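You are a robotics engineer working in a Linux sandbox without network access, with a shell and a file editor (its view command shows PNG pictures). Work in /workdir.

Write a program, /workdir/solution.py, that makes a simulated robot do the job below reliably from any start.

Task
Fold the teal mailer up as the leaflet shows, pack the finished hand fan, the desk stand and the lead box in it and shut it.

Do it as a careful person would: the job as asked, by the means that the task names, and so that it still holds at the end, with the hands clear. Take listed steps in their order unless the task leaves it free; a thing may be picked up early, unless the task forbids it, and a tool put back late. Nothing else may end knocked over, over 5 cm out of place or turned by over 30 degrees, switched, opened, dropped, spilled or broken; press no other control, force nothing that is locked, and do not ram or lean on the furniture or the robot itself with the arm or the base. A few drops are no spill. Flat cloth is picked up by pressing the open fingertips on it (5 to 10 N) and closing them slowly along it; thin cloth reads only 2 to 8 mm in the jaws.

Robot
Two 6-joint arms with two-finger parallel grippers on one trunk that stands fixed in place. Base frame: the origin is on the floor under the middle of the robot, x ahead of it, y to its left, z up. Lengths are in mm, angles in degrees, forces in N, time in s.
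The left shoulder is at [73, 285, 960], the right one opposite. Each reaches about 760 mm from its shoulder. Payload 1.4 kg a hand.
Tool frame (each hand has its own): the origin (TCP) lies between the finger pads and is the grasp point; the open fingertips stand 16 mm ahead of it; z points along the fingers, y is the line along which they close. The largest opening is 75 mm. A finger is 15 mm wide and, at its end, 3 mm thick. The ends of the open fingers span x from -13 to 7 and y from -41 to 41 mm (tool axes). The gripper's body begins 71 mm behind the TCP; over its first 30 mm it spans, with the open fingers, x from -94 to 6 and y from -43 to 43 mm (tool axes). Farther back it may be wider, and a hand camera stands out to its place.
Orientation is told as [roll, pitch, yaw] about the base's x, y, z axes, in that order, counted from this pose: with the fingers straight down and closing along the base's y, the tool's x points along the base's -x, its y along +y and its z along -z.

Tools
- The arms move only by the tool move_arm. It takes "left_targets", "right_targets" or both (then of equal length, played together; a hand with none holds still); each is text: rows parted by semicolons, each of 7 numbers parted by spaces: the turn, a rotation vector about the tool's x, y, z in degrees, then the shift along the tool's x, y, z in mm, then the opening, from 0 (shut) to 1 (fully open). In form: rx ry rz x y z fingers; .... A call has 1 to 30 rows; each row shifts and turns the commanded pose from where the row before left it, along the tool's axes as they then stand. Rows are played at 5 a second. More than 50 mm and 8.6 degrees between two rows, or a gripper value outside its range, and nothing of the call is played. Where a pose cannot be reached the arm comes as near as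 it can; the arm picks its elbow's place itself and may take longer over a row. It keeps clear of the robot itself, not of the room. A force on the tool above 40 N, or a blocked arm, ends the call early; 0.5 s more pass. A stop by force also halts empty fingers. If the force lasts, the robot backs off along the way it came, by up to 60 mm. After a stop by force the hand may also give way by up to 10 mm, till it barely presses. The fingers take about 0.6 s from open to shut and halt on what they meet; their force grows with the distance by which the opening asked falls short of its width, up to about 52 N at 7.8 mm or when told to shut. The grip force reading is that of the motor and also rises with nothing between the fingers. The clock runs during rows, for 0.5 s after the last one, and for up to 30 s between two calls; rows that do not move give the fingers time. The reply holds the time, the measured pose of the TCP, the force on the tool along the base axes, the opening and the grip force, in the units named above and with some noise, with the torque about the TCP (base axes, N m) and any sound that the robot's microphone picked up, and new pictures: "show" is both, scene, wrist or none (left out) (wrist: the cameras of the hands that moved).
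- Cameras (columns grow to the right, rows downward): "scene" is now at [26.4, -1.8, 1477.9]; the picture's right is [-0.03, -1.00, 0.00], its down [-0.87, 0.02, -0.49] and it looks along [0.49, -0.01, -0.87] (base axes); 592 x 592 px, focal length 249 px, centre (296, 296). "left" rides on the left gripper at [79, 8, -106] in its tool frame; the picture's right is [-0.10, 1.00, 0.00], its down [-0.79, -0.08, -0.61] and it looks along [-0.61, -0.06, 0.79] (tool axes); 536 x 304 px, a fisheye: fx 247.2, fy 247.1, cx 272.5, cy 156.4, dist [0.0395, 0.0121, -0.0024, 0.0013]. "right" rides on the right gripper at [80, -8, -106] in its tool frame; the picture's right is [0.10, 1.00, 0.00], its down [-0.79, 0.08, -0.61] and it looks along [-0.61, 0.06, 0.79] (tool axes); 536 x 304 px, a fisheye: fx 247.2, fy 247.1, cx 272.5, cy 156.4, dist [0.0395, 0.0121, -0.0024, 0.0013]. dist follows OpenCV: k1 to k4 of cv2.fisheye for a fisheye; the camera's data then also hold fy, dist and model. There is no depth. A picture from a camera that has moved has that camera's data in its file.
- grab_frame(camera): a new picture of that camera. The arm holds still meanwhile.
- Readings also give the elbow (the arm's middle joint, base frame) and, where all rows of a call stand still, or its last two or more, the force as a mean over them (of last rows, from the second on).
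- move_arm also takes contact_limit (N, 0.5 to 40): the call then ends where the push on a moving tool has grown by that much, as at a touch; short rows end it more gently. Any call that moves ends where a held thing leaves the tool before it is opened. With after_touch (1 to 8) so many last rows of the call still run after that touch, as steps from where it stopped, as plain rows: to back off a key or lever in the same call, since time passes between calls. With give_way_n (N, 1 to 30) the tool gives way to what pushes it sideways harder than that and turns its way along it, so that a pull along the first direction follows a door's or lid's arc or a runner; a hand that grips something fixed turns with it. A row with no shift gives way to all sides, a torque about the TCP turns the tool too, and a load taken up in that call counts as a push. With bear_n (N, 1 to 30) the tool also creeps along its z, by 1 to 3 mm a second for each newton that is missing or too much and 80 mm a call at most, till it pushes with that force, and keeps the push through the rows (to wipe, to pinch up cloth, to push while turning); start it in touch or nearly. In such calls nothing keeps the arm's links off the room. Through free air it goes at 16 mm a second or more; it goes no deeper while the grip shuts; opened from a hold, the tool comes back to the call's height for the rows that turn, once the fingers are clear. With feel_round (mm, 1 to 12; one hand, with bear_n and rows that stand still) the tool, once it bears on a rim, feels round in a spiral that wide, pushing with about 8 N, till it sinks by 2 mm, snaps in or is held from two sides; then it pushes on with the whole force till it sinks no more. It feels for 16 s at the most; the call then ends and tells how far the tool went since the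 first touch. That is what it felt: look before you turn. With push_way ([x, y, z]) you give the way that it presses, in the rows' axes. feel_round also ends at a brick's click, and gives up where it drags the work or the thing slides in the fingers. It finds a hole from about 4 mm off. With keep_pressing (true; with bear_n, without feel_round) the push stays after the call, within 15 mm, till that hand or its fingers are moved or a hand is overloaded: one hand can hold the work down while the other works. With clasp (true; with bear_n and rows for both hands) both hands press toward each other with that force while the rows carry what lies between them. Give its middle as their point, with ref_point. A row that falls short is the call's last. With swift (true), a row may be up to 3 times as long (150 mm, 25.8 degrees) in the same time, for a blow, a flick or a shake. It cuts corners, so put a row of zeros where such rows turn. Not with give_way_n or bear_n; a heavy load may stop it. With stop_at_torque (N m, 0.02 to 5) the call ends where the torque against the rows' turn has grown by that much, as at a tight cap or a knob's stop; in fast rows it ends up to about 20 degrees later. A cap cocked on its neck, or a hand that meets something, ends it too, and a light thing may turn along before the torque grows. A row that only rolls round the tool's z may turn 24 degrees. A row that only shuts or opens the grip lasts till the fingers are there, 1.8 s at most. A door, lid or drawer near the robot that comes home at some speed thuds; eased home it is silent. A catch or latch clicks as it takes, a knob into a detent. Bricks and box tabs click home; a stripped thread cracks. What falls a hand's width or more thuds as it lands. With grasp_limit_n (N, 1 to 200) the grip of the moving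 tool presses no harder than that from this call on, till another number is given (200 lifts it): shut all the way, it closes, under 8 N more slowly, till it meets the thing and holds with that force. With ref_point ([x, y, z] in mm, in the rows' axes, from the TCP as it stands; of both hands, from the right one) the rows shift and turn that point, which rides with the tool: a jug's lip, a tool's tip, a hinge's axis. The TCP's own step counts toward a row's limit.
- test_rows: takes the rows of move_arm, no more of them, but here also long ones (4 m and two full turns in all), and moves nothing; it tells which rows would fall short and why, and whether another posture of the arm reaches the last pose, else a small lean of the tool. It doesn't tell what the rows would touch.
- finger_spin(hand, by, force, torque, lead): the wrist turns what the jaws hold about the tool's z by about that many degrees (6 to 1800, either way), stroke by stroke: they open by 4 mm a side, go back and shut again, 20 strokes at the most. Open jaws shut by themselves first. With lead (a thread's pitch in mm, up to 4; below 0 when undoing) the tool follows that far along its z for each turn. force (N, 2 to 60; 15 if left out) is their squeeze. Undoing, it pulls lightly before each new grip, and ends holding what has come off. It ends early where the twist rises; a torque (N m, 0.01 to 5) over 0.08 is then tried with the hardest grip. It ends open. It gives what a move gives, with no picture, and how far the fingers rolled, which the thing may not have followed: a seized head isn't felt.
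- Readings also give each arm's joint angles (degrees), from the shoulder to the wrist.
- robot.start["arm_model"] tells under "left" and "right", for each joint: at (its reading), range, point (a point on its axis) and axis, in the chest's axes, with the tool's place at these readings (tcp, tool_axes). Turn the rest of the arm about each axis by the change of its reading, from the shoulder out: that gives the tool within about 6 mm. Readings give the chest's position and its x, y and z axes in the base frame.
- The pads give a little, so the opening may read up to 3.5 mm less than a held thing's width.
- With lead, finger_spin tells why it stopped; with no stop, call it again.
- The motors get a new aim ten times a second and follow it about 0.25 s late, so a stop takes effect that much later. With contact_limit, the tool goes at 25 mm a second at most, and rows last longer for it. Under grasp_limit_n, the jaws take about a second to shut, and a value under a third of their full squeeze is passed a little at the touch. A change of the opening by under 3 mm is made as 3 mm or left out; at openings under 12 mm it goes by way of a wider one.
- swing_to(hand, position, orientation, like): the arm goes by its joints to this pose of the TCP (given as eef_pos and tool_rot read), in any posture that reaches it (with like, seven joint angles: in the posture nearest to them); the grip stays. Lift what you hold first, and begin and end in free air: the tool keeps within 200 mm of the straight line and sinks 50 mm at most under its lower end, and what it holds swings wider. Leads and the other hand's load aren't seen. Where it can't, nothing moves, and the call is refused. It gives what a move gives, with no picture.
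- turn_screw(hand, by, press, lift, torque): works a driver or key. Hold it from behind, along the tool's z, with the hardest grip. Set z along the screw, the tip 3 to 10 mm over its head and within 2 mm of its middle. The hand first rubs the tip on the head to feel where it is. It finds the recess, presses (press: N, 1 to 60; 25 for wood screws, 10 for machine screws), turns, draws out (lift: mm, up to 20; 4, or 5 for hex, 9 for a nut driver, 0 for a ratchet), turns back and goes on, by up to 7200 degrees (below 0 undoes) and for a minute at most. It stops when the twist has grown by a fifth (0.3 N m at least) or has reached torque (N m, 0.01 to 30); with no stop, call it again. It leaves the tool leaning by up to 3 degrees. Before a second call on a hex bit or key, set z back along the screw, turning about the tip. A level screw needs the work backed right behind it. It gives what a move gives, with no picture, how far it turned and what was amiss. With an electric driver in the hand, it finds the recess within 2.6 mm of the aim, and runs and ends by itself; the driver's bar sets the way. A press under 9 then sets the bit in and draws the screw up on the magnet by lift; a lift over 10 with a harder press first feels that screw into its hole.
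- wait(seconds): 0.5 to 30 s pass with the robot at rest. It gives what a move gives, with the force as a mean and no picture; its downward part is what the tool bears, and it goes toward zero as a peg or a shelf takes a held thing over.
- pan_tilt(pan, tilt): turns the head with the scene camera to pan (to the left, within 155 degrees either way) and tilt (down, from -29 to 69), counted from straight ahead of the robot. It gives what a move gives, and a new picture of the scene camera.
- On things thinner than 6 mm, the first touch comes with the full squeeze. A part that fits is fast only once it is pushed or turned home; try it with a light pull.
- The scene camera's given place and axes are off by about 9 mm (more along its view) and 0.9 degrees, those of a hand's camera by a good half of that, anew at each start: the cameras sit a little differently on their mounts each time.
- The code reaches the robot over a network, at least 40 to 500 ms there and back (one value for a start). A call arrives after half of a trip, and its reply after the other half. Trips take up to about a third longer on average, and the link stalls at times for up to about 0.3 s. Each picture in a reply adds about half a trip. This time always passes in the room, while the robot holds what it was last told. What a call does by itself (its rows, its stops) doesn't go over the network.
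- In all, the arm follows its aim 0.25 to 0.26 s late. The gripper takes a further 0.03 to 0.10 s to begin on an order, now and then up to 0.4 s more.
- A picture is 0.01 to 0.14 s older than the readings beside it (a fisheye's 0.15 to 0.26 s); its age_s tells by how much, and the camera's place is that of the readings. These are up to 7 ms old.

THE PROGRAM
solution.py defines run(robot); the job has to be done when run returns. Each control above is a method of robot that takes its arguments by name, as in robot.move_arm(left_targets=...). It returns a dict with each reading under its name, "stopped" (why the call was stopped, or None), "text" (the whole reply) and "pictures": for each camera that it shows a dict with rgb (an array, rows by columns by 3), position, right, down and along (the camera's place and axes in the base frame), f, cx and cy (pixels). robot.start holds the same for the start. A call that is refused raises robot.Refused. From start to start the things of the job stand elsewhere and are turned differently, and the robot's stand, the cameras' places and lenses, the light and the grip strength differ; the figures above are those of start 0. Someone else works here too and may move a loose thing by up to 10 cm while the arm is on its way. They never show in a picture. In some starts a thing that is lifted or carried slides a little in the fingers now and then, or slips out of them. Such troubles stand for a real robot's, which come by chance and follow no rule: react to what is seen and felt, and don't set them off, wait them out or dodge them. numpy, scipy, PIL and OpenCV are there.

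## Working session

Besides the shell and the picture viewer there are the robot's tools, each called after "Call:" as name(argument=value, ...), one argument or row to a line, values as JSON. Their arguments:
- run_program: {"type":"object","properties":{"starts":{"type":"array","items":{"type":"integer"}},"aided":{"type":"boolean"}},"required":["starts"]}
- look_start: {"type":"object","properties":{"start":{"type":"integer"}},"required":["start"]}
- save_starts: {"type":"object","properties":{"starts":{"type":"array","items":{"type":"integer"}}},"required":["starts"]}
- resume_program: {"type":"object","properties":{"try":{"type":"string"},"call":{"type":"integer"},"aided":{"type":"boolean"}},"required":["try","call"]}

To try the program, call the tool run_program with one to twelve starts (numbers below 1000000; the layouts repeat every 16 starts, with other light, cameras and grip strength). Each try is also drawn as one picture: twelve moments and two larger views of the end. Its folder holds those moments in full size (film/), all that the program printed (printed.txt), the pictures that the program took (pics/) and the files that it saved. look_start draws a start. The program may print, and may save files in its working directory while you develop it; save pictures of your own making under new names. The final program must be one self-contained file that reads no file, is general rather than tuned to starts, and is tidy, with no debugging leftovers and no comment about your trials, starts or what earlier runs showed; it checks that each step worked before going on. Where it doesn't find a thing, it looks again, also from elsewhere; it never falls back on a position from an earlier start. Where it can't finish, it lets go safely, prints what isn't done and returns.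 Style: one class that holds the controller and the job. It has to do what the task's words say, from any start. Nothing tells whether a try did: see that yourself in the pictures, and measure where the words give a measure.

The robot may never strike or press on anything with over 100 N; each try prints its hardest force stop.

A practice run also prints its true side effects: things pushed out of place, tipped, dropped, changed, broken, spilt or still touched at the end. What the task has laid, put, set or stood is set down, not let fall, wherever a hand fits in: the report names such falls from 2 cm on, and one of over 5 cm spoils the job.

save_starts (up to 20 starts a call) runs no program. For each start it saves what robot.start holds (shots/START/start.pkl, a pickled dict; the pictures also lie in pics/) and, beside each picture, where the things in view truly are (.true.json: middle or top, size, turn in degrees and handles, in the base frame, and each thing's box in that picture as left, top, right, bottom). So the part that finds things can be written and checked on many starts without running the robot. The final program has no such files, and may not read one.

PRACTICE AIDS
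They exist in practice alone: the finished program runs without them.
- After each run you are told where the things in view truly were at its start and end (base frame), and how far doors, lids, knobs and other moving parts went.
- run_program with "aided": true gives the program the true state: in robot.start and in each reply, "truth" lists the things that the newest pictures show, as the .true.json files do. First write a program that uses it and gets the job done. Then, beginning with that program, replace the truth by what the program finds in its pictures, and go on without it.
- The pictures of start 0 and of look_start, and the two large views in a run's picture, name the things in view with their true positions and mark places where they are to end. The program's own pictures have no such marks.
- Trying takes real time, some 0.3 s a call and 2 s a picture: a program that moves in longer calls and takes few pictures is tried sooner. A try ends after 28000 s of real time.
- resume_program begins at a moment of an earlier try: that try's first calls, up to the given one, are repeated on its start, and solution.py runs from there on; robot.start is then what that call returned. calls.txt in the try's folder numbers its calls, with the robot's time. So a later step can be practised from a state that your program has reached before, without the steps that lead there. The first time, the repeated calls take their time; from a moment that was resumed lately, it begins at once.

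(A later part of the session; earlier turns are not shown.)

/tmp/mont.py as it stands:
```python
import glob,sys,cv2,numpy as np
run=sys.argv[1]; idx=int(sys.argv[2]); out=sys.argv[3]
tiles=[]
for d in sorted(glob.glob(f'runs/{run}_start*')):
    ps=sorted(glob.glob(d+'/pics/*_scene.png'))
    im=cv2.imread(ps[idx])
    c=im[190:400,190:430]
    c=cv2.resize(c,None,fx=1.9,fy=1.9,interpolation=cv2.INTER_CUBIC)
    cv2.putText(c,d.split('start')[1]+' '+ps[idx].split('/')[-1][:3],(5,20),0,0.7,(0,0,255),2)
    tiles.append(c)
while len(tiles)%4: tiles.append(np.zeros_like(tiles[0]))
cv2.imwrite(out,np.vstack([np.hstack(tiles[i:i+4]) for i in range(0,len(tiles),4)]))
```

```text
truly, at the start (base frame, mm): teal mailer middle [395.0, 107.0, 741.0], turned -100.0 degrees; finished hand fan middle [456.0, 464.0, 762.0], turned -155.0 degrees; teal mailer inside top [399.0, 107.0, 743.0], turned -100.0 degrees; desk stand middle [418.0, -201.0, 753.0], turned -65.0 degrees; lead box middle [625.0, -131.0, 751.0], turned 55.0 degrees; teal mailer left wall top middle [425.0, 286.0, 741.0], turned to 0.0 degrees (shut 90.0, open 0.0); teal mailer left front ear middle [324.0, 260.0, 741.0], turned to -0.0 degrees (shut 90.0, open 0.0); teal mailer left outer wall middle [419.0, 251.0, 741.0], turned to 0.0 degrees (shut 90.0, open 0.0); teal mailer left inner wall middle [431.0, 321.0, 741.0], turned to 0.0 degrees (shut 90.0, open 0.0); teal mailer left back ear middle [512.0, 228.0, 741.0], turned to 0.0 degrees (shut 90.0, open 0.0); teal mailer right front ear middle [277.0, -13.0, 741.0], turned to -0.0 degrees (shut 90.0, open 0.0); teal mailer right wall top middle [364.0, -72.0, 741.0], turned to 0.0 degrees (shut 90.0, open 0.0); teal mailer front wall middle [300.0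, 123.0, 741.0], turned to 0.0 degrees (shut 90.0, open 0.0); teal mailer right outer wall middle [370.0, -37.0, 741.0], turned to 0.0 degrees (shut 90.0, open 0.0); teal mailer right inner wall middle [358.0, -107.0, 741.0], turned to 0.0 degrees (shut 90.0, open 0.0); teal mailer back wall middle [490.0, 91.0, 741.0], turned to -0.0 degrees (shut 90.0, open 0.0)
truly, at the end (base frame, mm): finished hand fan middle [383.0, -13.0, 765.0], turned -91.0 degrees; folded orange t-shirt middle [459.0, -431.0, 769.0], turned -89.0 degrees; folded orange t-shirt middle [466.0, -434.0, 749.0], turned -92.0 degrees; teal mailer right wall top middle [406.0, -123.0, 807.0], turned to 80.3 degrees (shut 90.0, open 0.0); black charging lead middle [379.0, 713.0, 742.0]; teal mailer right outer wall middle [406.0, -126.0, 774.0], turned to 89.7 degrees (shut 90.0, open 0.0); teal mailer right inner wall middle [406.0, -119.0, 776.0], turned to 99.0 degrees (shut 90.0, open 0.0); teal mailer right lid wing middle [406.0, -115.0, 780.0], turned to 89.1 degrees (shut 90.0, open 0.0); teal mailer left wall top middle [404.0, 98.0, 807.0], turned to 81.7 degrees (shut 90.0, open 0.0); teal mailer left outer wall middle [404.0, 101.0, 774.0], turned to 89.6 degrees (shut 90.0, open 0.0); teal mailer left inner wall middle [404.0, 94.0, 775.0], turned to 97.6 degrees (shut 90.0, open 0.0); teal mailer left lid wing middle [404.0, 90.0, 780.0], turned to 89.1 degrees (shut 90.0, open 0.0); narrow black plug middle [501.0, 688.0, 745.0], turned -90.0 degrees
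truly, parts that move: teal mailer left wall top turns from 90 (shut) to 0 (open) degrees: 0 at the start, 0 to 88.8 on the way, 81.7 at the end; teal mailer left front ear turns from 90 (shut) to 0 (open) degrees: -0 at the start, -0 to 158.4 on the way, 89.6 at the end; teal mailer left outer wall turns from 90 (shut) to 0 (open) degrees: 0 at the start, -1.5 to 90.4 on the way, 89.6 at the end; teal mailer left inner wall turns from 90 (shut) to 0 (open) degrees: 0 at the start, 0 to 105.4 on the way, 97.6 at the end; teal mailer left back ear turns from 90 (shut) to 0 (open) degrees: 0 at the start, -28.6 to 171.6 on the way, 89.6 at the end; teal mailer right front ear turns from 90 (shut) to 0 (open) degrees: -0 at the start, -0 to 172 on the way, 89.6 at the end; teal mailer right wall top turns from 90 (shut) to 0 (open) degrees: 0 at the start, 0 to 93.6 on the way, 80.3 at the end; teal mailer front wall turns from 90 (shut) to 0 (open) degrees: 0 at the start, 0 to 107.7 on the way, 89.2 at the end
The mailer is folded, packed and shut.

start 316: the program ran to its end; ended at 968 s after 480 calls; force stops 0; side effects: none; picture: runs/107_start316/film.png
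truly, at the start (base frame, mm): teal mailer middle [390.0, -35.0, 741.0], turned -60.0 degrees; finished hand fan middle [712.0, 297.0, 762.0], turned 38.0 degrees; teal mailer inside top [394.0, -33.0, 743.0], turned -60.0 degrees; desk stand middle [319.0, -350.0, 753.0], turned 114.0 degrees; lead box middle [567.0, -337.0, 751.0], turned -130.0 degrees; teal mailer left outer wall middle [317.0, 91.0, 741.0], turned to 0.0 degrees (shut 90.0, open 0.0); teal mailer left wall top middle [299.0, 122.0, 741.0], turned to 0.0 degrees (shut 90.0, open 0.0); teal mailer right front ear middle [378.0, -203.0, 741.0], turned to -0.0 degrees (shut 90.0, open 0.0); teal mailer left inner wall middle [281.0, 152.0, 741.0], turned to 0.0 degrees (shut 90.0, open 0.0); teal mailer left back ear middle [403.0, 132.0, 741.0], turned to 0.0 degrees (shut 90.0, open 0.0); teal mailer left front ear middle [238.0, 37.0, 741.0], turned to -0.0 degrees (shut 90.0, open 0.0); teal mailer front wall middle [307.0, -84.0, 741.0], turned to 0.0 degrees (shut 90.0, open 0.0); teal mailer right outer wall middle [464.0, -161.0, 741.0], turned to 0.0 degrees (shut 90.0, open 0.0); teal mailer right wall top middle [482.0, -192.0, 741.0], turned to 0.0 degrees (shut 90.0, open 0.0); teal mailer right inner wall middle [500.0, -223.0, 741.0], turned to 0.0 degrees (shut 90.0, open 0.0); teal mailer back wall middle [474.0, 13.0, 741.0], turned to -0.0 degrees (shut 90.0, open 0.0)
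truly, at the end (base frame, mm): finished hand fan middle [393.0, -34.0, 765.0], turned -88.0 degrees; black charging lead middle [379.0, 563.0, 742.0]; folded orange t-shirt middle [456.0, -576.0, 769.0], turned -88.0 degrees; folded orange t-shirt middle [465.0, -582.0, 749.0], turned -91.0 degrees; narrow black plug middle [501.0, 538.0, 745.0], turned -90.0 degrees; teal mailer right wall top middle [417.0, -141.0, 807.0], turned to 79.5 degrees (shut 90.0, open 0.0); teal mailer right outer wall middle [417.0, -145.0, 774.0], turned to 89.7 degrees (shut 90.0, open 0.0); wide black plug middle [502.0, 586.0, 745.0], turned -90.0 degrees; teal mailer right inner wall middle [417.0, -138.0, 776.0], turned to 99.7 degrees (shut 90.0, open 0.0); teal mailer left wall top middle [406.0, 79.0, 807.0], turned to 81.0 degrees (shut 90.0, open 0.0); narrow yellow plug middle [501.0, 673.0, 745.0], turned -90.0 degrees; teal mailer left outer wall middle [406.0, 82.0, 774.0], turned to 89.6 degrees (shut 90.0, open 0.0); teal mailer left inner wall middle [407.0, 75.0, 776.0], turned to 98.3 degrees (shut 90.0, open 0.0); teal mailer left lid wing middle [407.0, 71.0, 780.0], turned to 89.1 degrees (shut 90.0, open 0.0)
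truly, parts that move: teal mailer left outer wall turns from 90 (shut) to 0 (open) degrees: 0 at the start, 0 to 90.4 on the way, 89.6 at the end; teal mailer left wall top turns from 90 (shut) to 0 (open) degrees: 0 at the start, 0 to 88.2 on the way, 81 at the end; teal mailer right front ear turns from 90 (shut) to 0 (open) degrees: -0 at the start, -0 to 172 on the way, 89.6 at the end; teal mailer left inner wall turns from 90 (shut) to 0 (open) degrees: 0 at the start, 0 to 111 on the way, 98.3 at the end; teal mailer left back ear turns from 90 (shut) to 0 (open) degrees: 0 at the start, -41.3 to 148.4 on the way, 89.6 at the end; teal mailer left front ear turns from 90 (shut) to 0 (open) degrees: -0 at the start, -0 to 171.9 on the way, 89.7 at the end; teal mailer front wall turns from 90 (shut) to 0 (open) degrees: 0 at the start, 0 to 108 on the way, 89.2 at the end; teal mailer right outer wall turns from 90 (shut) to 0 (open) degrees: 0 at the start, -0.1 to 90.4 on the way, 89.7 at the end
The mailer is folded, packed and shut.

start 318: the program ran to its end; ended at 795 s after 441 calls; force stops 0; side effects: none; picture: runs/107_start318/film.png
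truly, at the start (base frame, mm): teal mailer middle [298.0, -44.0, 741.0], turned -62.0 degrees; finished hand fan middle [479.0, 287.0, 762.0], turned 12.0 degrees; teal mailer inside top [301.0, -42.0, 743.0], turned -62.0 degrees; desk stand middle [414.0, -341.0, 753.0], turned 155.0 degrees; lead box middle [528.0, -286.0, 751.0], turned 22.0 degrees; folded orange t-shirt middle [360.0, -574.0, 769.0], turned -89.0 degrees; teal mailer left back ear middle [317.0, 123.0, 741.0], turned to 0.0 degrees (shut 90.0, open 0.0); folded orange t-shirt middle [366.0, -582.0, 749.0], turned -91.0 degrees; teal mailer left outer wall middle [230.0, 85.0, 741.0], turned to 0.0 degrees (shut 90.0, open 0.0); teal mailer left lid wing middle [409.0, 157.0, 741.0], turned to 0.0 degrees (shut 90.0, open 0.0); teal mailer left wall top middle [213.0, 117.0, 741.0], turned to 0.0 degrees (shut 90.0, open 0.0); teal mailer back wall middle [383.0, 1.0, 741.0], turned to -0.0 degrees (shut 90.0, open 0.0); teal mailer left inner wall middle [197.0, 148.0, 741.0], turned to 0.0 degrees (shut 90.0, open 0.0); teal mailer lid middle [467.0, 45.0, 741.0], turned to -0.0 degrees (shut 90.0, open 0.0); teal mailer left front ear middle [149.0, 35.0, 741.0], turned to -0.0 degrees (shut 90.0, open 0.0); teal mailer front wall middle [212.0, -89.0, 741.0], turned to 0.0 degrees (shut 90.0, open 0.0)
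truly, at the end (base frame, mm): finished hand fan middle [394.0, -26.0, 765.0], turned -86.0 degrees; black charging lead middle [279.0, 563.0, 742.0]; folded orange t-shirt middle [359.0, -575.0, 769.0], turned -89.0 degrees; folded orange t-shirt middle [366.0, -582.0, 749.0], turned -91.0 degrees; narrow black plug middle [401.0, 538.0, 745.0], turned -90.0 degrees; wide black plug middle [402.0, 586.0, 745.0], turned -90.0 degrees; narrow yellow plug middle [401.0, 673.0, 745.0], turned -90.0 degrees; teal mailer right wall top middle [417.0, -135.0, 807.0], turned to 81.7 degrees (shut 90.0, open 0.0); teal mailer right outer wall middle [417.0, -138.0, 774.0], turned to 89.6 degrees (shut 90.0, open 0.0); teal mailer right inner wall middle [417.0, -131.0, 775.0], turned to 97.6 degrees (shut 90.0, open 0.0); pink and blue fan jig middle [549.0, 543.0, 770.0], turned -90.0 degrees; teal mailer left wall top middle [407.0, 85.0, 807.0], turned to 81.6 degrees (shut 90.0, open 0.0); teal mailer left outer wall middle [407.0, 88.0, 774.0], turned to 89.6 degrees (shut 90.0, open 0.0); teal mailer left inner wall middle [407.0, 81.0, 775.0], turned to 97.7 degrees (shut 90.0, open 0.0); teal mailer left lid wing middle [407.0, 77.0, 780.0], turned to 89.1 degrees (shut 90.0, open 0.0)
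truly, parts that move: teal mailer left back ear turns from 90 (shut) to 0 (open) degrees: 0 at the start, -56.7 to 148.5 on the way, 89.6 at the end; teal mailer left outer wall turns from 90 (shut) to 0 (open) degrees: 0 at the start, -0.1 to 90.4 on the way, 89.6 at the end; teal mailer left lid wing turns from 90 (shut) to 0 (open) degrees: 0 at the start, -13.4 to 118.3 on the way, 89.1 at the end; teal mailer left wall top turns from 90 (shut) to 0 (open) degrees: 0 at the start, 0 to 92.5 on the way, 81.6 at the end; teal mailer back wall turns from 90 (shut) to 0 (open) degrees: -0 at the start, -0 to 92.1 on the way, 91 at the end; teal mailer left inner wall turns from 90 (shut) to 0 (open) degrees: 0 at the start, 0 to 107.6 on the way, 97.7 at the end; teal mailer lid turns from 90 (shut) to 0 (open) degrees: -0 at the start, -14.6 to 91 on the way, 90.9 at the end; teal mailer left front ear turns from 90 (shut) to 0 (open) degrees: -0 at the start, -0 to 172 on the way, 89.6 at the end
The mailer is folded, packed and shut.
```

```bash
cd /workdir && python3 /tmp/mont.py 107 -1 /tmp/e107.png && python3 /tmp/mont.py 107 -11 /tmp/p107.png && for d in runs/107_*; do echo "$(basename $d) thud:$(grep -ci thud $d/calls.txt) left:$(grep -c 'left the tool' $d/calls.txt) lines:$(wc -l < $d/calls.txt) $(cat $d/printed.txt | head -2)"; done; head -5 runs/107_start304/calls.txt | cut -c1-200; cmp solution.py runs/107_start304/solution.py && echo same
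```

```text
107_start304 thud:0 left:0 lines:484 The mailer is folded, packed and shut.
107_start305 thud:0 left:0 lines:487 The mailer is folded, packed and shut.
107_start306 thud:0 left:0 lines:487 The mailer is folded, packed and shut.
107_start308 thud:0 left:0 lines:453 The mailer is folded, packed and shut.
107_start309 thud:0 left:0 lines:434 The mailer is folded, packed and shut.
107_start310 thud:0 left:0 lines:441 The mailer is folded, packed and shut.
107_start311 thud:0 left:0 lines:436 The mailer is folded, packed and shut.
107_start312 thud:0 left:0 lines:480 The mailer is folded, packed and shut.
107_start313 thud:0 left:0 lines:453 The mailer is folded, packed and shut.
107_start314 thud:0 left:0 lines:452 The mailer is folded, packed and shut.
107_start316 thud:0 left:0 lines:480 The mailer is folded, packed and shut.
107_start318 thud:0 left:0 lines:441 The mailer is folded, packed and shut.
1 1.7 s swing_to
2 3.1 s swing_to
3 4.4 s pan_tilt
4 6.8 s wait
5 7.0 s grab_frame
same
```

View /tmp/e107.png

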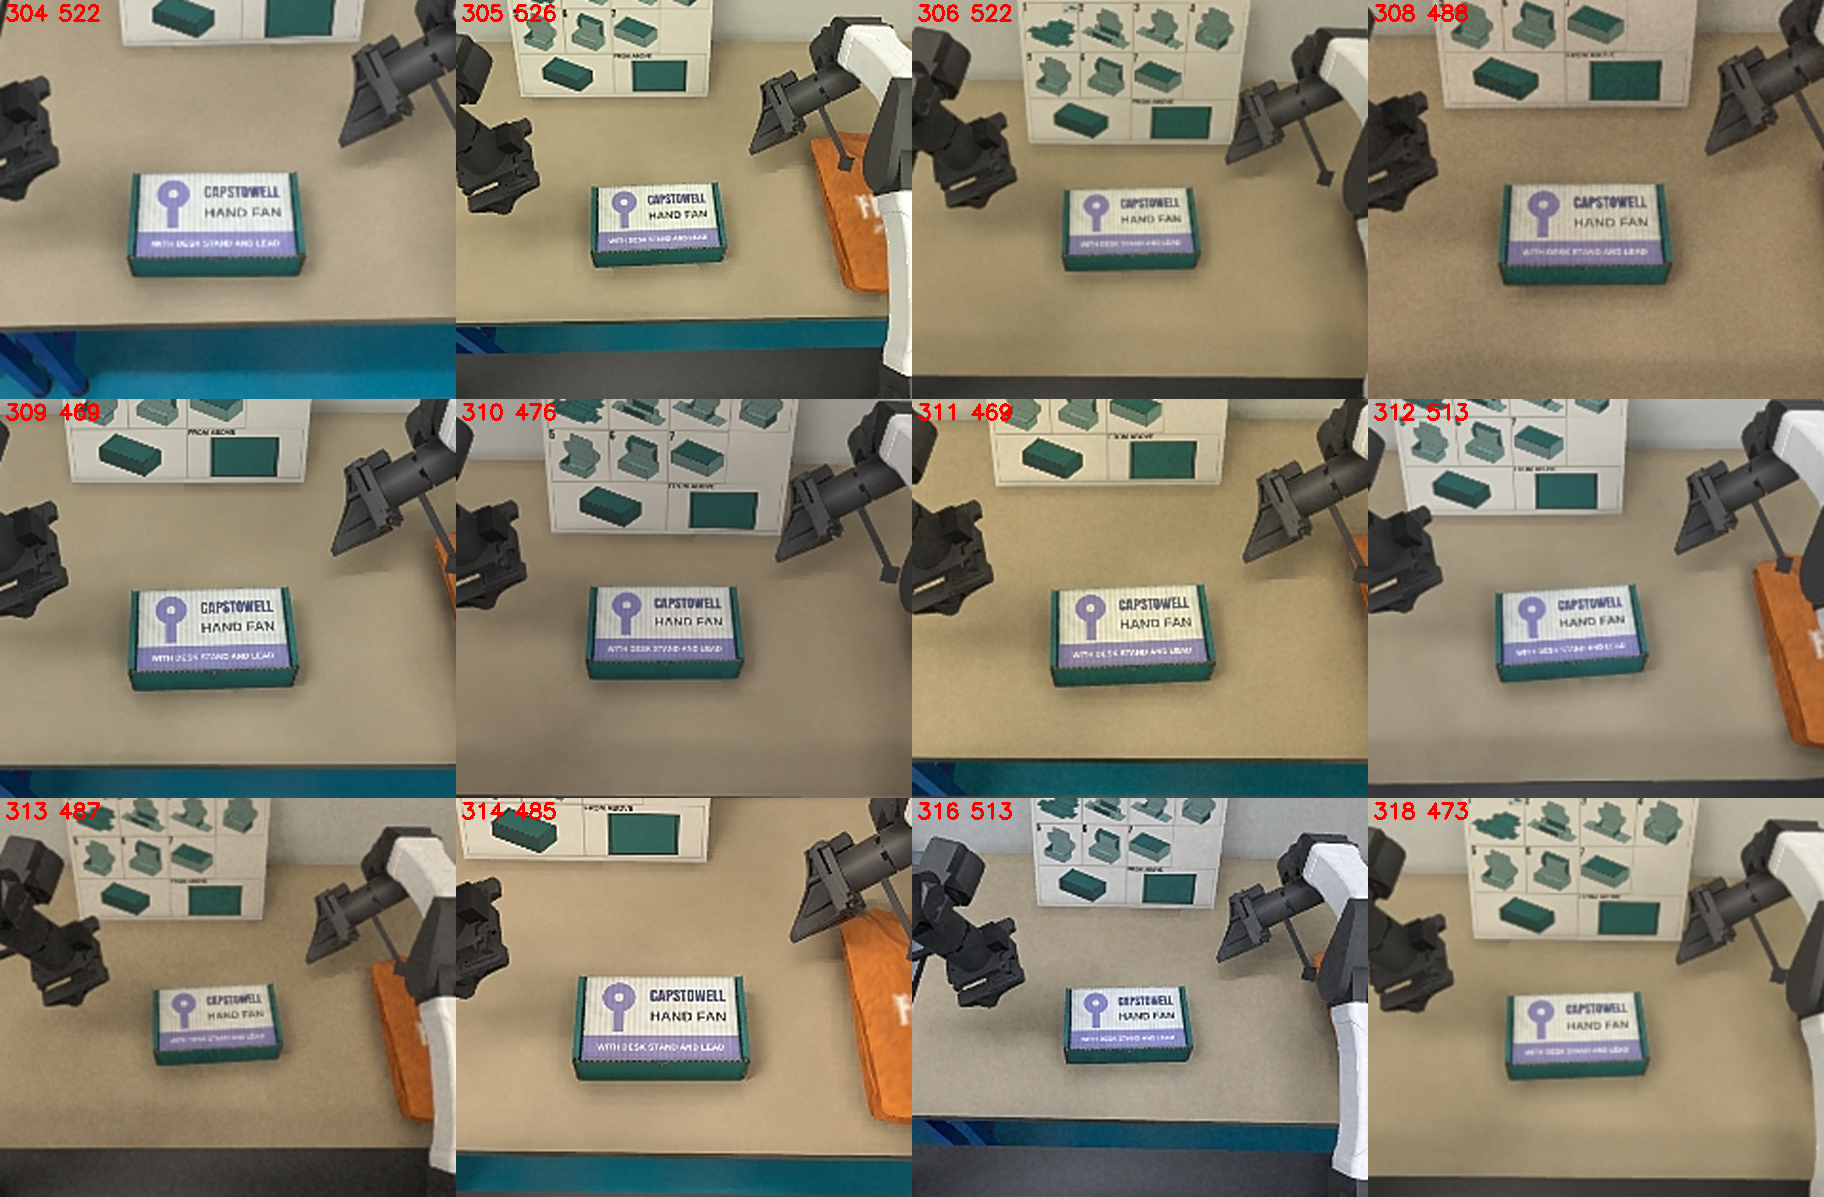

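View /tmp/p107.png

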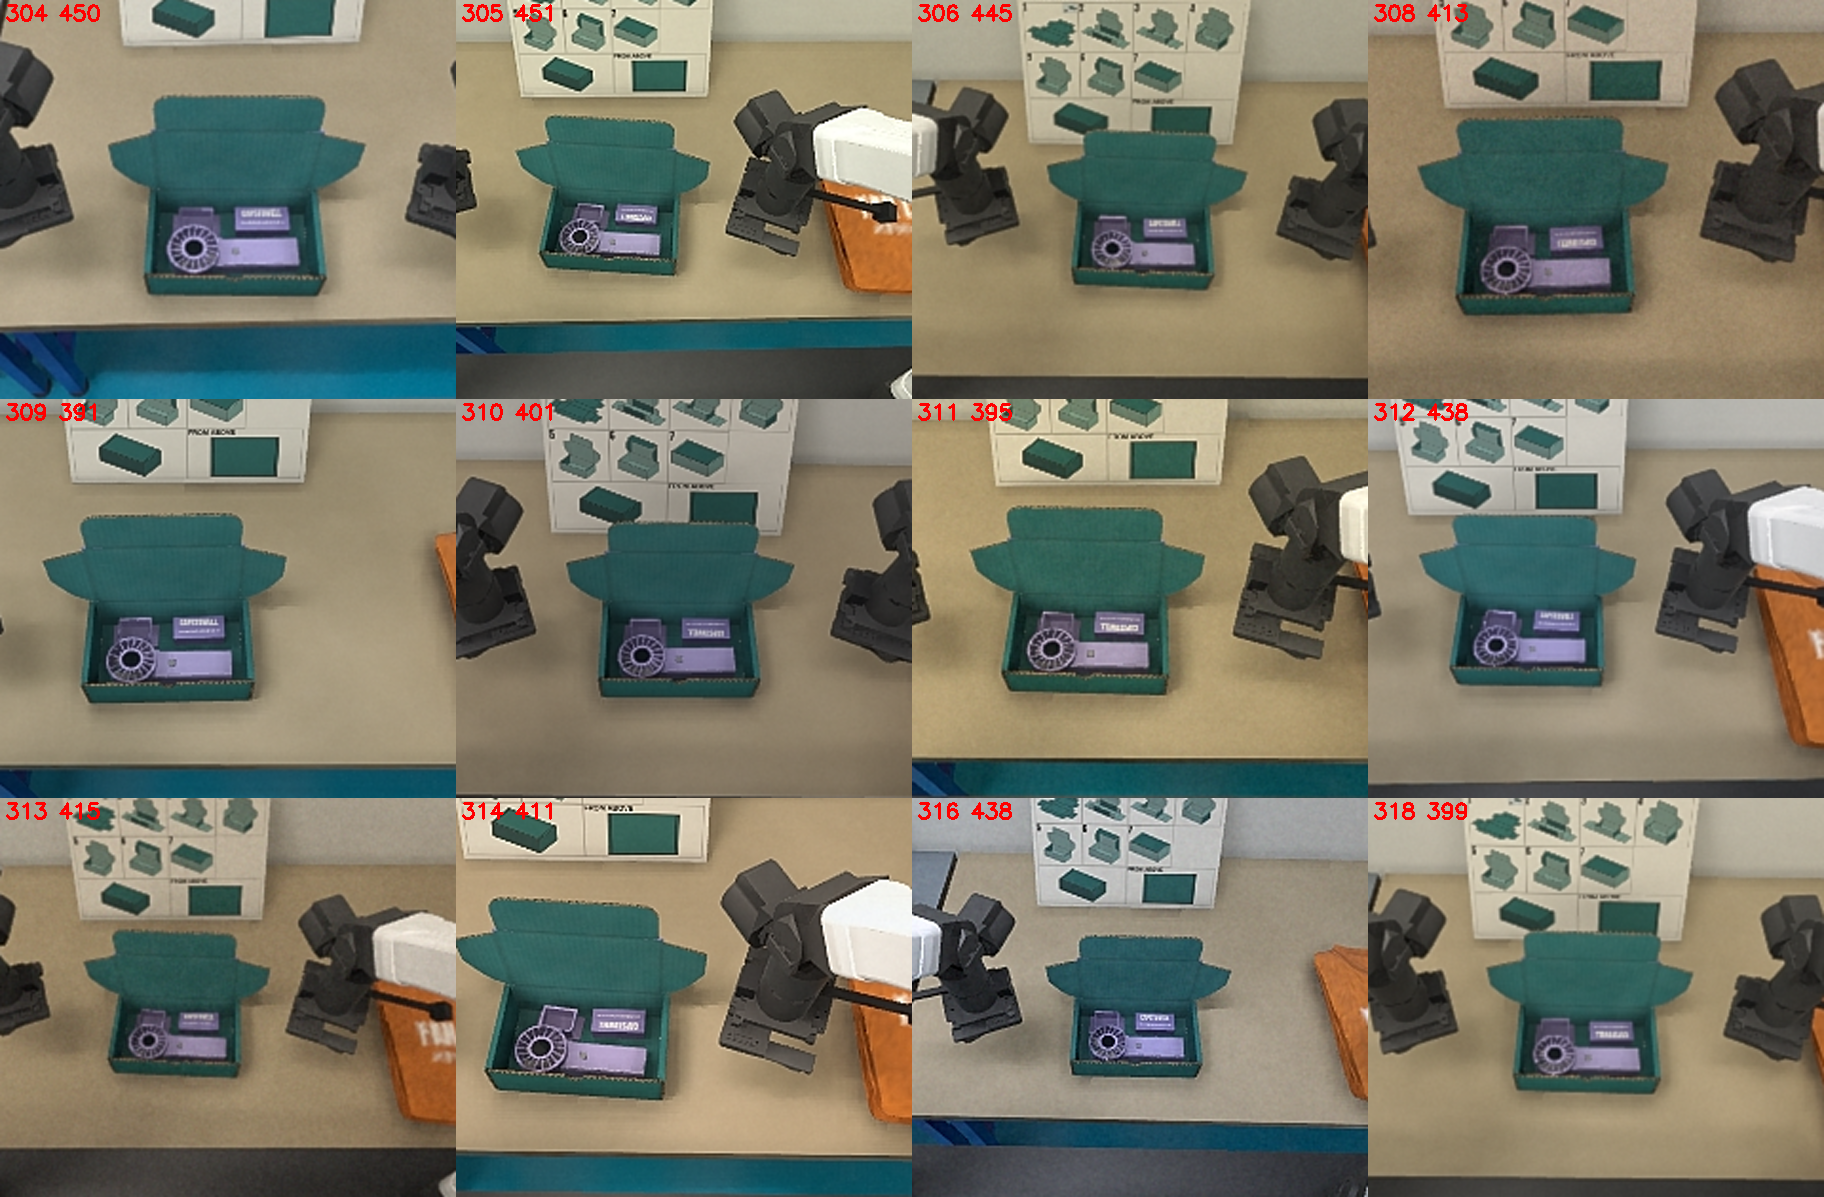

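Call:
run_program(
  starts=[323,331,333,335,339,347,349,351,352,353,367,368],
)

```text
start 323: the program ran to its end; ended at 922 s after 470 calls; force stops 0; side effects: none; picture: runs/108_start323/film.png
truly, at the start (base frame, mm): teal mailer middle [350.0, 96.0, 741.0], turned -118.0 degrees; finished hand fan middle [426.0, 397.0, 762.0], turned -12.0 degrees; teal mailer inside top [353.0, 94.0, 743.0], turned -118.0 degrees; desk stand middle [368.0, -256.0, 753.0], turned 163.0 degrees; lead box middle [623.0, -174.0, 751.0], turned 146.0 degrees; teal mailer right inner wall middle [249.0, -96.0, 741.0], turned to 0.0 degrees (shut 90.0, open 0.0); teal mailer right wall top middle [265.0, -65.0, 741.0], turned to 0.0 degrees (shut 90.0, open 0.0); teal mailer right outer wall middle [282.0, -33.0, 741.0], turned to 0.0 degrees (shut 90.0, open 0.0); teal mailer left front ear middle [330.0, 263.0, 741.0], turned to -0.0 degrees (shut 90.0, open 0.0); teal mailer left outer wall middle [418.0, 225.0, 741.0], turned to 0.0 degrees (shut 90.0, open 0.0); teal mailer right back ear middle [369.0, -71.0, 741.0], turned to 0.0 degrees (shut 90.0, open 0.0); teal mailer front wall middle [265.0, 141.0, 741.0], turned to 0.0 degrees (shut 90.0, open 0.0); teal mailer right front ear middle [201.0, 18.0, 741.0], turned to -0.0 degrees (shut 90.0, open 0.0); teal mailer left wall top middle [435.0, 257.0, 741.0], turned to 0.0 degrees (shut 90.0, open 0.0); teal mailer left inner wall middle [451.0, 288.0, 741.0], turned to 0.0 degrees (shut 90.0, open 0.0); teal mailer left back ear middle [499.0, 174.0, 741.0], turned to 0.0 degrees (shut 90.0, open 0.0)
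truly, at the end (base frame, mm): finished hand fan middle [391.0, -22.0, 765.0], turned -88.0 degrees; folded orange t-shirt middle [408.0, -479.0, 769.0], turned -89.0 degrees; folded orange t-shirt middle [415.0, -483.0, 749.0], turned -92.0 degrees; black charging lead middle [329.0, 663.0, 742.0]; narrow black plug middle [451.0, 638.0, 745.0], turned -90.0 degrees; teal mailer right wall top middle [415.0, -129.0, 807.0], turned to 84.6 degrees (shut 90.0, open 0.0); teal mailer right outer wall middle [415.0, -133.0, 774.0], turned to 89.6 degrees (shut 90.0, open 0.0); teal mailer right inner wall middle [414.0, -126.0, 775.0], turned to 94.8 degrees (shut 90.0, open 0.0); wide black plug middle [452.0, 686.0, 745.0], turned -90.0 degrees; teal mailer left wall top middle [407.0, 91.0, 807.0], turned to 80.2 degrees (shut 90.0, open 0.0); teal mailer left outer wall middle [407.0, 94.0, 774.0], turned to 89.7 degrees (shut 90.0, open 0.0); teal mailer left inner wall middle [407.0, 87.0, 776.0], turned to 99.1 degrees (shut 90.0, open 0.0); teal mailer left lid wing middle [407.0, 83.0, 780.0], turned to 89.1 degrees (shut 90.0, open 0.0)
truly, parts that move: teal mailer right inner wall turns from 90 (shut) to 0 (open) degrees: 0 at the start, 0 to 109.5 on the way, 94.8 at the end; teal mailer right wall top turns from 90 (shut) to 0 (open) degrees: 0 at the start, 0 to 88.7 on the way, 84.6 at the end; teal mailer right outer wall turns from 90 (shut) to 0 (open) degrees: 0 at the start, 0 to 90.6 on the way, 89.6 at the end; teal mailer left front ear turns from 90 (shut) to 0 (open) degrees: -0 at the start, -0 to 155.9 on the way, 89.6 at the end; teal mailer left outer wall turns from 90 (shut) to 0 (open) degrees: 0 at the start, -0.1 to 90.4 on the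 way, 89.7 at the end; teal mailer right back ear turns from 90 (shut) to 0 (open) degrees: 0 at the start, -33.6 to 143.4 on the way, 89.6 at the end; teal mailer front wall turns from 90 (shut) to 0 (open) degrees: 0 at the start, 0 to 108.3 on the way, 89.2 at the end; teal mailer right front ear turns from 90 (shut) to 0 (open) degrees: -0 at the start, -0 to 172 on the way, 89.7 at the end
The mailer is folded, packed and shut.

start 331: the program ran to its end; ended at 761 s after 428 calls; force stops 1, the hardest at 40 N; side effects: none; picture: runs/108_start331/film.png
truly, at the start (base frame, mm): teal mailer middle [356.0, -35.0, 741.0], turned -70.0 degrees; finished hand fan middle [655.0, 382.0, 762.0], turned 68.0 degrees; teal mailer inside top [360.0, -34.0, 743.0], turned -70.0 degrees; desk stand middle [266.0, -300.0, 753.0], turned -37.0 degrees; lead box middle [560.0, -206.0, 751.0], turned 32.0 degrees; teal mailer right front ear middle [315.0, -199.0, 741.0], turned to -0.0 degrees (shut 90.0, open 0.0); teal mailer right outer wall middle [407.0, -172.0, 741.0], turned to 0.0 degrees (shut 90.0, open 0.0); teal mailer right wall top middle [420.0, -206.0, 741.0], turned to 0.0 degrees (shut 90.0, open 0.0); teal mailer right inner wall middle [432.0, -239.0, 741.0], turned to 0.0 degrees (shut 90.0, open 0.0); teal mailer front wall middle [266.0, -69.0, 741.0], turned to 0.0 degrees (shut 90.0, open 0.0); teal mailer right back ear middle [494.0, -132.0, 741.0], turned to 0.0 degrees (shut 90.0, open 0.0); teal mailer left front ear middle [218.0, 61.0, 741.0], turned to -0.0 degrees (shut 90.0, open 0.0); teal mailer left outer wall middle [305.0, 101.0, 741.0], turned to 0.0 degrees (shut 90.0, open 0.0); teal mailer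 left wall top middle [292.0, 135.0, 741.0], turned to 0.0 degrees (shut 90.0, open 0.0); teal mailer left inner wall middle [280.0, 168.0, 741.0], turned to 0.0 degrees (shut 90.0, open 0.0); teal mailer back wall middle [446.0, -2.0, 741.0], turned to -0.0 degrees (shut 90.0, open 0.0)
truly, at the end (base frame, mm): finished hand fan middle [401.0, -11.0, 765.0], turned -89.0 degrees; folded orange t-shirt middle [410.0, -524.0, 769.0], turned -89.0 degrees; folded orange t-shirt middle [416.0, -532.0, 749.0], turned -91.0 degrees; black charging lead middle [329.0, 613.0, 742.0]; narrow black plug middle [451.0, 588.0, 745.0], turned -90.0 degrees; wide black plug middle [452.0, 636.0, 745.0], turned -90.0 degrees; teal mailer right wall top middle [420.0, -122.0, 807.0], turned to 80.3 degrees (shut 90.0, open 0.0); teal mailer right outer wall middle [420.0, -125.0, 774.0], turned to 89.7 degrees (shut 90.0, open 0.0); teal mailer right inner wall middle [420.0, -118.0, 776.0], turned to 99.0 degrees (shut 90.0, open 0.0); teal mailer left wall top middle [417.0, 98.0, 807.0], turned to 80.8 degrees (shut 90.0, open 0.0); teal mailer left outer wall middle [417.0, 102.0, 774.0], turned to 89.6 degrees (shut 90.0, open 0.0); teal mailer left inner wall middle [417.0, 94.0, 776.0], turned to 98.5 degrees (shut 90.0, open 0.0); teal mailer left lid wing middle [417.0, 90.0, 780.0], turned to 89.1 degrees (shut 90.0, open 0.0); narrow yellow plug middle [451.0, 723.0, 745.0], turned -90.0 degrees
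truly, parts that move: teal mailer right front ear turns from 90 (shut) to 0 (open) degrees: -0 at the start, -0 to 172 on the way, 89.8 at the end; teal mailer right outer wall turns from 90 (shut) to 0 (open) degrees: 0 at the start, 0 to 90.5 on the way, 89.7 at the end; teal mailer right wall top turns from 90 (shut) to 0 (open) degrees: 0 at the start, 0 to 89.7 on the way, 80.3 at the end; teal mailer right inner wall turns from 90 (shut) to 0 (open) degrees: 0 at the start, 0 to 113.9 on the way, 99 at the end; teal mailer front wall turns from 90 (shut) to 0 (open) degrees: 0 at the start, 0 to 108.9 on the way, 89.2 at the end; teal mailer right back ear turns from 90 (shut) to 0 (open) degrees: 0 at the start, -37.2 to 147 on the way, 89.6 at the end; teal mailer left front ear turns from 90 (shut) to 0 (open) degrees: -0 at the start, -0 to 163.2 on the way, 89.6 at the end; teal mailer left outer wall turns from 90 (shut) to 0 (open) degrees: 0 at the start, -0.1 to 90.4 on the way, 89.6 at the end
The mailer is folded, packed and shut.

start 333: the program ran to its end; ended at 775 s after 424 calls; force stops 0; side effects: none; picture: runs/108_start333/film.png
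truly, at the start (base frame, mm): teal mailer middle [353.0, 143.0, 741.0], turned -79.0 degrees; finished hand fan middle [528.0, 488.0, 762.0], turned 8.0 degrees; teal mailer inside top [357.0, 144.0, 743.0], turned -79.0 degrees; desk stand middle [396.0, -185.0, 753.0], turned -11.0 degrees; lead box middle [501.0, -160.0, 751.0], turned 47.0 degrees; teal mailer right inner wall middle [394.0, -70.0, 741.0], turned to 0.0 degrees (shut 90.0, open 0.0); teal mailer right front ear middle [285.0, -11.0, 741.0], turned to -0.0 degrees (shut 90.0, open 0.0); teal mailer right wall top middle [387.0, -35.0, 741.0], turned to 0.0 degrees (shut 90.0, open 0.0); teal mailer right outer wall middle [380.0, 0.0, 741.0], turned to 0.0 degrees (shut 90.0, open 0.0); teal mailer left outer wall middle [325.0, 287.0, 741.0], turned to 0.0 degrees (shut 90.0, open 0.0); teal mailer left wall top middle [319.0, 322.0, 741.0], turned to 0.0 degrees (shut 90.0, open 0.0); teal mailer left back ear middle [420.0, 297.0, 741.0], turned to 0.0 degrees (shut 90.0, open 0.0); teal mailer left front ear middle [233.0, 262.0, 741.0], turned to -0.0 degrees (shut 90.0, open 0.0); teal mailer left inner wall middle [312.0, 357.0, 741.0], turned to 0.0 degrees (shut 90.0, open 0.0); teal mailer back wall middle [448.0, 162.0, 741.0], turned to -0.0 degrees (shut 90.0, open 0.0); teal mailer right back ear middle [472.0, 25.0, 741.0], turned to 0.0 degrees (shut 90.0, open 0.0)
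truly, at the end (base frame, mm): finished hand fan middle [397.0, -23.0, 765.0], turned -89.0 degrees; folded orange t-shirt middle [406.0, -430.0, 769.0], turned -91.0 degrees; folded orange t-shirt middle [415.0, -434.0, 749.0], turned -92.0 degrees; black charging lead middle [329.0, 713.0, 742.0]; teal mailer right wall top middle [421.0, -129.0, 807.0], turned to 82.3 degrees (shut 90.0, open 0.0); teal mailer right outer wall middle [421.0, -132.0, 774.0], turned to 89.6 degrees (shut 90.0, open 0.0); teal mailer right inner wall middle [421.0, -125.0, 775.0], turned to 97.0 degrees (shut 90.0, open 0.0); narrow black plug middle [451.0, 688.0, 745.0], turned -90.0 degrees; teal mailer left wall top middle [414.0, 91.0, 807.0], turned to 79.1 degrees (shut 90.0, open 0.0); teal mailer left outer wall middle [414.0, 94.0, 774.0], turned to 89.7 degrees (shut 90.0, open 0.0); teal mailer left inner wall middle [414.0, 87.0, 776.0], turned to 100.1 degrees (shut 90.0, open 0.0); teal mailer left lid wing middle [415.0, 83.0, 780.0], turned to 89.1 degrees (shut 90.0, open 0.0); wide black plug middle [452.0, 736.0, 745.0], turned -90.0 degrees
truly, parts that move: teal mailer right inner wall turns from 90 (shut) to 0 (open) degrees: 0 at the start, 0 to 114.1 on the way, 97 at the end; teal mailer right front ear turns from 90 (shut) to 0 (open) degrees: -0 at the start, -0 to 151.5 on the way, 86.3 at the end; teal mailer right wall top turns from 90 (shut) to 0 (open) degrees: 0 at the start, 0 to 94.8 on the way, 82.3 at the end; teal mailer right outer wall turns from 90 (shut) to 0 (open) degrees: 0 at the start, 0 to 90.4 on the way, 89.6 at the end; teal mailer left outer wall turns from 90 (shut) to 0 (open) degrees: 0 at the start, -0.3 to 90.4 on the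 way, 89.7 at the end; teal mailer left wall top turns from 90 (shut) to 0 (open) degrees: 0 at the start, 0 to 88.6 on the way, 79.1 at the end; teal mailer left back ear turns from 90 (shut) to 0 (open) degrees: 0 at the start, -29.3 to 172 on the way, 89.6 at the end; teal mailer left front ear turns from 90 (shut) to 0 (open) degrees: -0 at the start, -0 to 151.3 on the way, 89.6 at the end
The mailer is folded, packed and shut.

start 335: the program ran to its end; ended at 1013 s after 472 calls; force stops 0; side effects: none; picture: runs/108_start335/film.png
truly, at the start (base frame, mm): teal mailer middle [362.0, -72.0, 741.0], turned -90.0 degrees; finished hand fan middle [521.0, 265.0, 762.0], turned -39.0 degrees; teal mailer inside top [366.0, -72.0, 743.0], turned -90.0 degrees; desk stand middle [258.0, -361.0, 753.0], turned -4.0 degrees; lead box middle [552.0, -306.0, 751.0], turned 95.0 degrees; teal mailer left outer wall middle [362.0, 74.0, 741.0], turned to 0.0 degrees (shut 90.0, open 0.0); teal mailer left front ear middle [267.0, 67.0, 741.0], turned to -0.0 degrees (shut 90.0, open 0.0); teal mailer left wall top middle [363.0, 110.0, 741.0], turned to 0.0 degrees (shut 90.0, open 0.0); teal mailer left inner wall middle [363.0, 145.0, 741.0], turned to 0.0 degrees (shut 90.0, open 0.0); teal mailer left back ear middle [458.0, 66.0, 741.0], turned to 0.0 degrees (shut 90.0, open 0.0); teal mailer front wall middle [266.0, -72.0, 741.0], turned to 0.0 degrees (shut 90.0, open 0.0); teal mailer right wall top middle [361.0, -254.0, 741.0], turned to 0.0 degrees (shut 90.0, open 0.0); teal mailer right front ear middle [266.0, -211.0, 741.0], turned to -0.0 degrees (shut 90.0, open 0.0); teal mailer right outer wall middle [361.0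, -218.0, 741.0], turned to 0.0 degrees (shut 90.0, open 0.0); teal mailer right inner wall middle [361.0, -289.0, 741.0], turned to 0.0 degrees (shut 90.0, open 0.0); teal mailer back wall middle [459.0, -73.0, 741.0], turned to -0.0 degrees (shut 90.0, open 0.0)
truly, at the end (base frame, mm): finished hand fan middle [394.0, -22.0, 765.0], turned -88.0 degrees; black charging lead middle [329.0, 563.0, 742.0]; folded orange t-shirt middle [410.0, -574.0, 769.0], turned -89.0 degrees; folded orange t-shirt middle [416.0, -582.0, 749.0], turned -91.0 degrees; narrow black plug middle [451.0, 538.0, 745.0], turned -90.0 degrees; wide black plug middle [452.0, 586.0, 745.0], turned -90.0 degrees; teal mailer right wall top middle [408.0, -132.0, 807.0], turned to 82.5 degrees (shut 90.0, open 0.0); teal mailer right outer wall middle [408.0, -136.0, 774.0], turned to 89.6 degrees (shut 90.0, open 0.0); teal mailer right inner wall middle [408.0, -129.0, 775.0], turned to 96.8 degrees (shut 90.0, open 0.0); teal mailer right lid wing middle [408.0, -125.0, 780.0], turned to 89.1 degrees (shut 90.0, open 0.0); narrow yellow plug middle [451.0, 673.0, 745.0], turned -90.0 degrees; teal mailer left wall top middle [414.0, 88.0, 807.0], turned to 81.7 degrees (shut 90.0, open 0.0); teal mailer left outer wall middle [414.0, 91.0, 774.0], turned to 89.6 degrees (shut 90.0, open 0.0); teal mailer left inner wall middle [414.0, 84.0, 775.0], turned to 97.6 degrees (shut 90.0, open 0.0); teal mailer left lid wing middle [414.0, 80.0, 780.0], turned to 89.1 degrees (shut 90.0, open 0.0); pink and blue fan jig middle [599.0, 543.0, 770.0], turned -90.0 degrees
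truly, parts that move: teal mailer left outer wall turns from 90 (shut) to 0 (open) degrees: 0 at the start, 0 to 90.6 on the way, 89.6 at the end; teal mailer left front ear turns from 90 (shut) to 0 (open) degrees: -0 at the start, -0.3 to 172 on the way, 89.6 at the end; teal mailer left wall top turns from 90 (shut) to 0 (open) degrees: 0 at the start, 0 to 88.3 on the way, 81.7 at the end; teal mailer left inner wall turns from 90 (shut) to 0 (open) degrees: 0 at the start, 0 to 113.6 on the way, 97.6 at the end; teal mailer left back ear turns from 90 (shut) to 0 (open) degrees: 0 at the start, -36.5 to 142.9 on the way, 89.6 at the end; teal mailer front wall turns from 90 (shut) to 0 (open) degrees: 0 at the start, 0 to 108 on the way, 89.2 at the end; teal mailer right wall top turns from 90 (shut) to 0 (open) degrees: 0 at the start, 0 to 82.5 on the way, 82.5 at the end; teal mailer right front ear turns from 90 (shut) to 0 (open) degrees: -0 at the start, -0 to 172 on the way, 89.6 at the end
The mailer is folded, packed and shut.

start 339: the program ran to its end; ended at 889 s after 470 calls; force stops 0; side effects: none; picture: runs/108_start339/film.png
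truly, at the start (base frame, mm): teal mailer middle [350.0, 96.0, 741.0], turned -118.0 degrees; finished hand fan middle [426.0, 397.0, 762.0], turned -12.0 degrees; teal mailer inside top [353.0, 94.0, 743.0], turned -118.0 degrees; desk stand middle [368.0, -256.0, 753.0], turned 163.0 degrees; lead box middle [623.0, -174.0, 751.0], turned 146.0 degrees; teal mailer right wall top middle [265.0, -65.0, 741.0], turned to 0.0 degrees (shut 90.0, open 0.0); teal mailer right inner wall middle [249.0, -96.0, 741.0], turned to 0.0 degrees (shut 90.0, open 0.0); teal mailer right outer wall middle [282.0, -33.0, 741.0], turned to 0.0 degrees (shut 90.0, open 0.0); teal mailer right back ear middle [369.0, -71.0, 741.0], turned to 0.0 degrees (shut 90.0, open 0.0); teal mailer right front ear middle [201.0, 18.0, 741.0], turned to -0.0 degrees (shut 90.0, open 0.0); teal mailer front wall middle [265.0, 141.0, 741.0], turned to 0.0 degrees (shut 90.0, open 0.0); teal mailer left front ear middle [330.0, 263.0, 741.0], turned to -0.0 degrees (shut 90.0, open 0.0); teal mailer left outer wall middle [418.0, 225.0, 741.0], turned to 0.0 degrees (shut 90.0, open 0.0); teal mailer right lid wing middle [461.0, -106.0, 741.0], turned to 0.0 degrees (shut 90.0, open 0.0); teal mailer back wall middle [435.0, 51.0, 741.0], turned to -0.0 degrees (shut 90.0, open 0.0); teal mailer left wall top middle [435.0, 257.0, 741.0], turned to 0.0 degrees (shut 90.0, open 0.0)
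truly, at the end (base frame, mm): finished hand fan middle [397.0, -23.0, 765.0], turned -85.0 degrees; folded orange t-shirt middle [408.0, -478.0, 769.0], turned -89.0 degrees; folded orange t-shirt middle [416.0, -483.0, 749.0], turned -92.0 degrees; black charging lead middle [329.0, 663.0, 742.0]; narrow black plug middle [451.0, 638.0, 745.0], turned -90.0 degrees; teal mailer right wall top middle [426.0, -130.0, 807.0], turned to 83.5 degrees (shut 90.0, open 0.0); teal mailer right outer wall middle [426.0, -134.0, 774.0], turned to 89.6 degrees (shut 90.0, open 0.0); teal mailer right inner wall middle [426.0, -127.0, 775.0], turned to 95.9 degrees (shut 90.0, open 0.0); wide black plug middle [452.0, 686.0, 745.0], turned -90.0 degrees; teal mailer left wall top middle [408.0, 89.0, 807.0], turned to 81.3 degrees (shut 90.0, open 0.0); teal mailer left outer wall middle [408.0, 93.0, 774.0], turned to 89.6 degrees (shut 90.0, open 0.0); teal mailer left inner wall middle [409.0, 86.0, 776.0], turned to 98.0 degrees (shut 90.0, open 0.0); teal mailer left lid wing middle [409.0, 82.0, 780.0], turned to 89.1 degrees (shut 90.0, open 0.0)
truly, parts that move: teal mailer right wall top turns from 90 (shut) to 0 (open) degrees: 0 at the start, 0 to 87.9 on the way, 83.5 at the end; teal mailer right inner wall turns from 90 (shut) to 0 (open) degrees: 0 at the start, 0 to 112.4 on the way, 95.9 at the end; teal mailer right outer wall turns from 90 (shut) to 0 (open) degrees: 0 at the start, 0 to 90.4 on the way, 89.6 at the end; teal mailer right back ear turns from 90 (shut) to 0 (open) degrees: 0 at the start, -45.8 to 147.7 on the way, 89.6 at the end; teal mailer right front ear turns from 90 (shut) to 0 (open) degrees: -0 at the start, -0 to 172 on the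 way, 89.8 at the end; teal mailer front wall turns from 90 (shut) to 0 (open) degrees: 0 at the start, 0 to 108.1 on the way, 89.2 at the end; teal mailer left front ear turns from 90 (shut) to 0 (open) degrees: -0 at the start, -0 to 172 on the way, 89.6 at the end; teal mailer left outer wall turns from 90 (shut) to 0 (open) degrees: 0 at the start, -2 to 90.4 on the way, 89.6 at the end
The mailer is folded, packed and shut.

start 347: the program ran to its end; ended at 900 s after 442 calls; force stops 1, the hardest at 40 N; side effects: none; picture: runs/108_start347/film.png
truly, at the start (base frame, mm): teal mailer middle [356.0, -35.0, 741.0], turned -70.0 degrees; finished hand fan middle [655.0, 382.0, 762.0], turned 68.0 degrees; teal mailer inside top [360.0, -34.0, 743.0], turned -70.0 degrees; desk stand middle [266.0, -300.0, 753.0], turned -37.0 degrees; lead box middle [560.0, -206.0, 751.0], turned 32.0 degrees; teal mailer left outer wall middle [305.0, 101.0, 741.0], turned to 0.0 degrees (shut 90.0, open 0.0); teal mailer right front ear middle [315.0, -199.0, 741.0], turned to -0.0 degrees (shut 90.0, open 0.0); teal mailer left wall top middle [292.0, 135.0, 741.0], turned to 0.0 degrees (shut 90.0, open 0.0); teal mailer right outer wall middle [407.0, -172.0, 741.0], turned to 0.0 degrees (shut 90.0, open 0.0); teal mailer left inner wall middle [280.0, 168.0, 741.0], turned to 0.0 degrees (shut 90.0, open 0.0); teal mailer right wall top middle [420.0, -206.0, 741.0], turned to 0.0 degrees (shut 90.0, open 0.0); teal mailer left back ear middle [397.0, 128.0, 741.0], turned to 0.0 degrees (shut 90.0, open 0.0); teal mailer right inner wall middle [432.0, -239.0, 741.0], turned to 0.0 degrees (shut 90.0, open 0.0); teal mailer left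 front ear middle [218.0, 61.0, 741.0], turned to -0.0 degrees (shut 90.0, open 0.0); teal mailer front wall middle [266.0, -69.0, 741.0], turned to 0.0 degrees (shut 90.0, open 0.0); teal mailer right back ear middle [494.0, -132.0, 741.0], turned to 0.0 degrees (shut 90.0, open 0.0)
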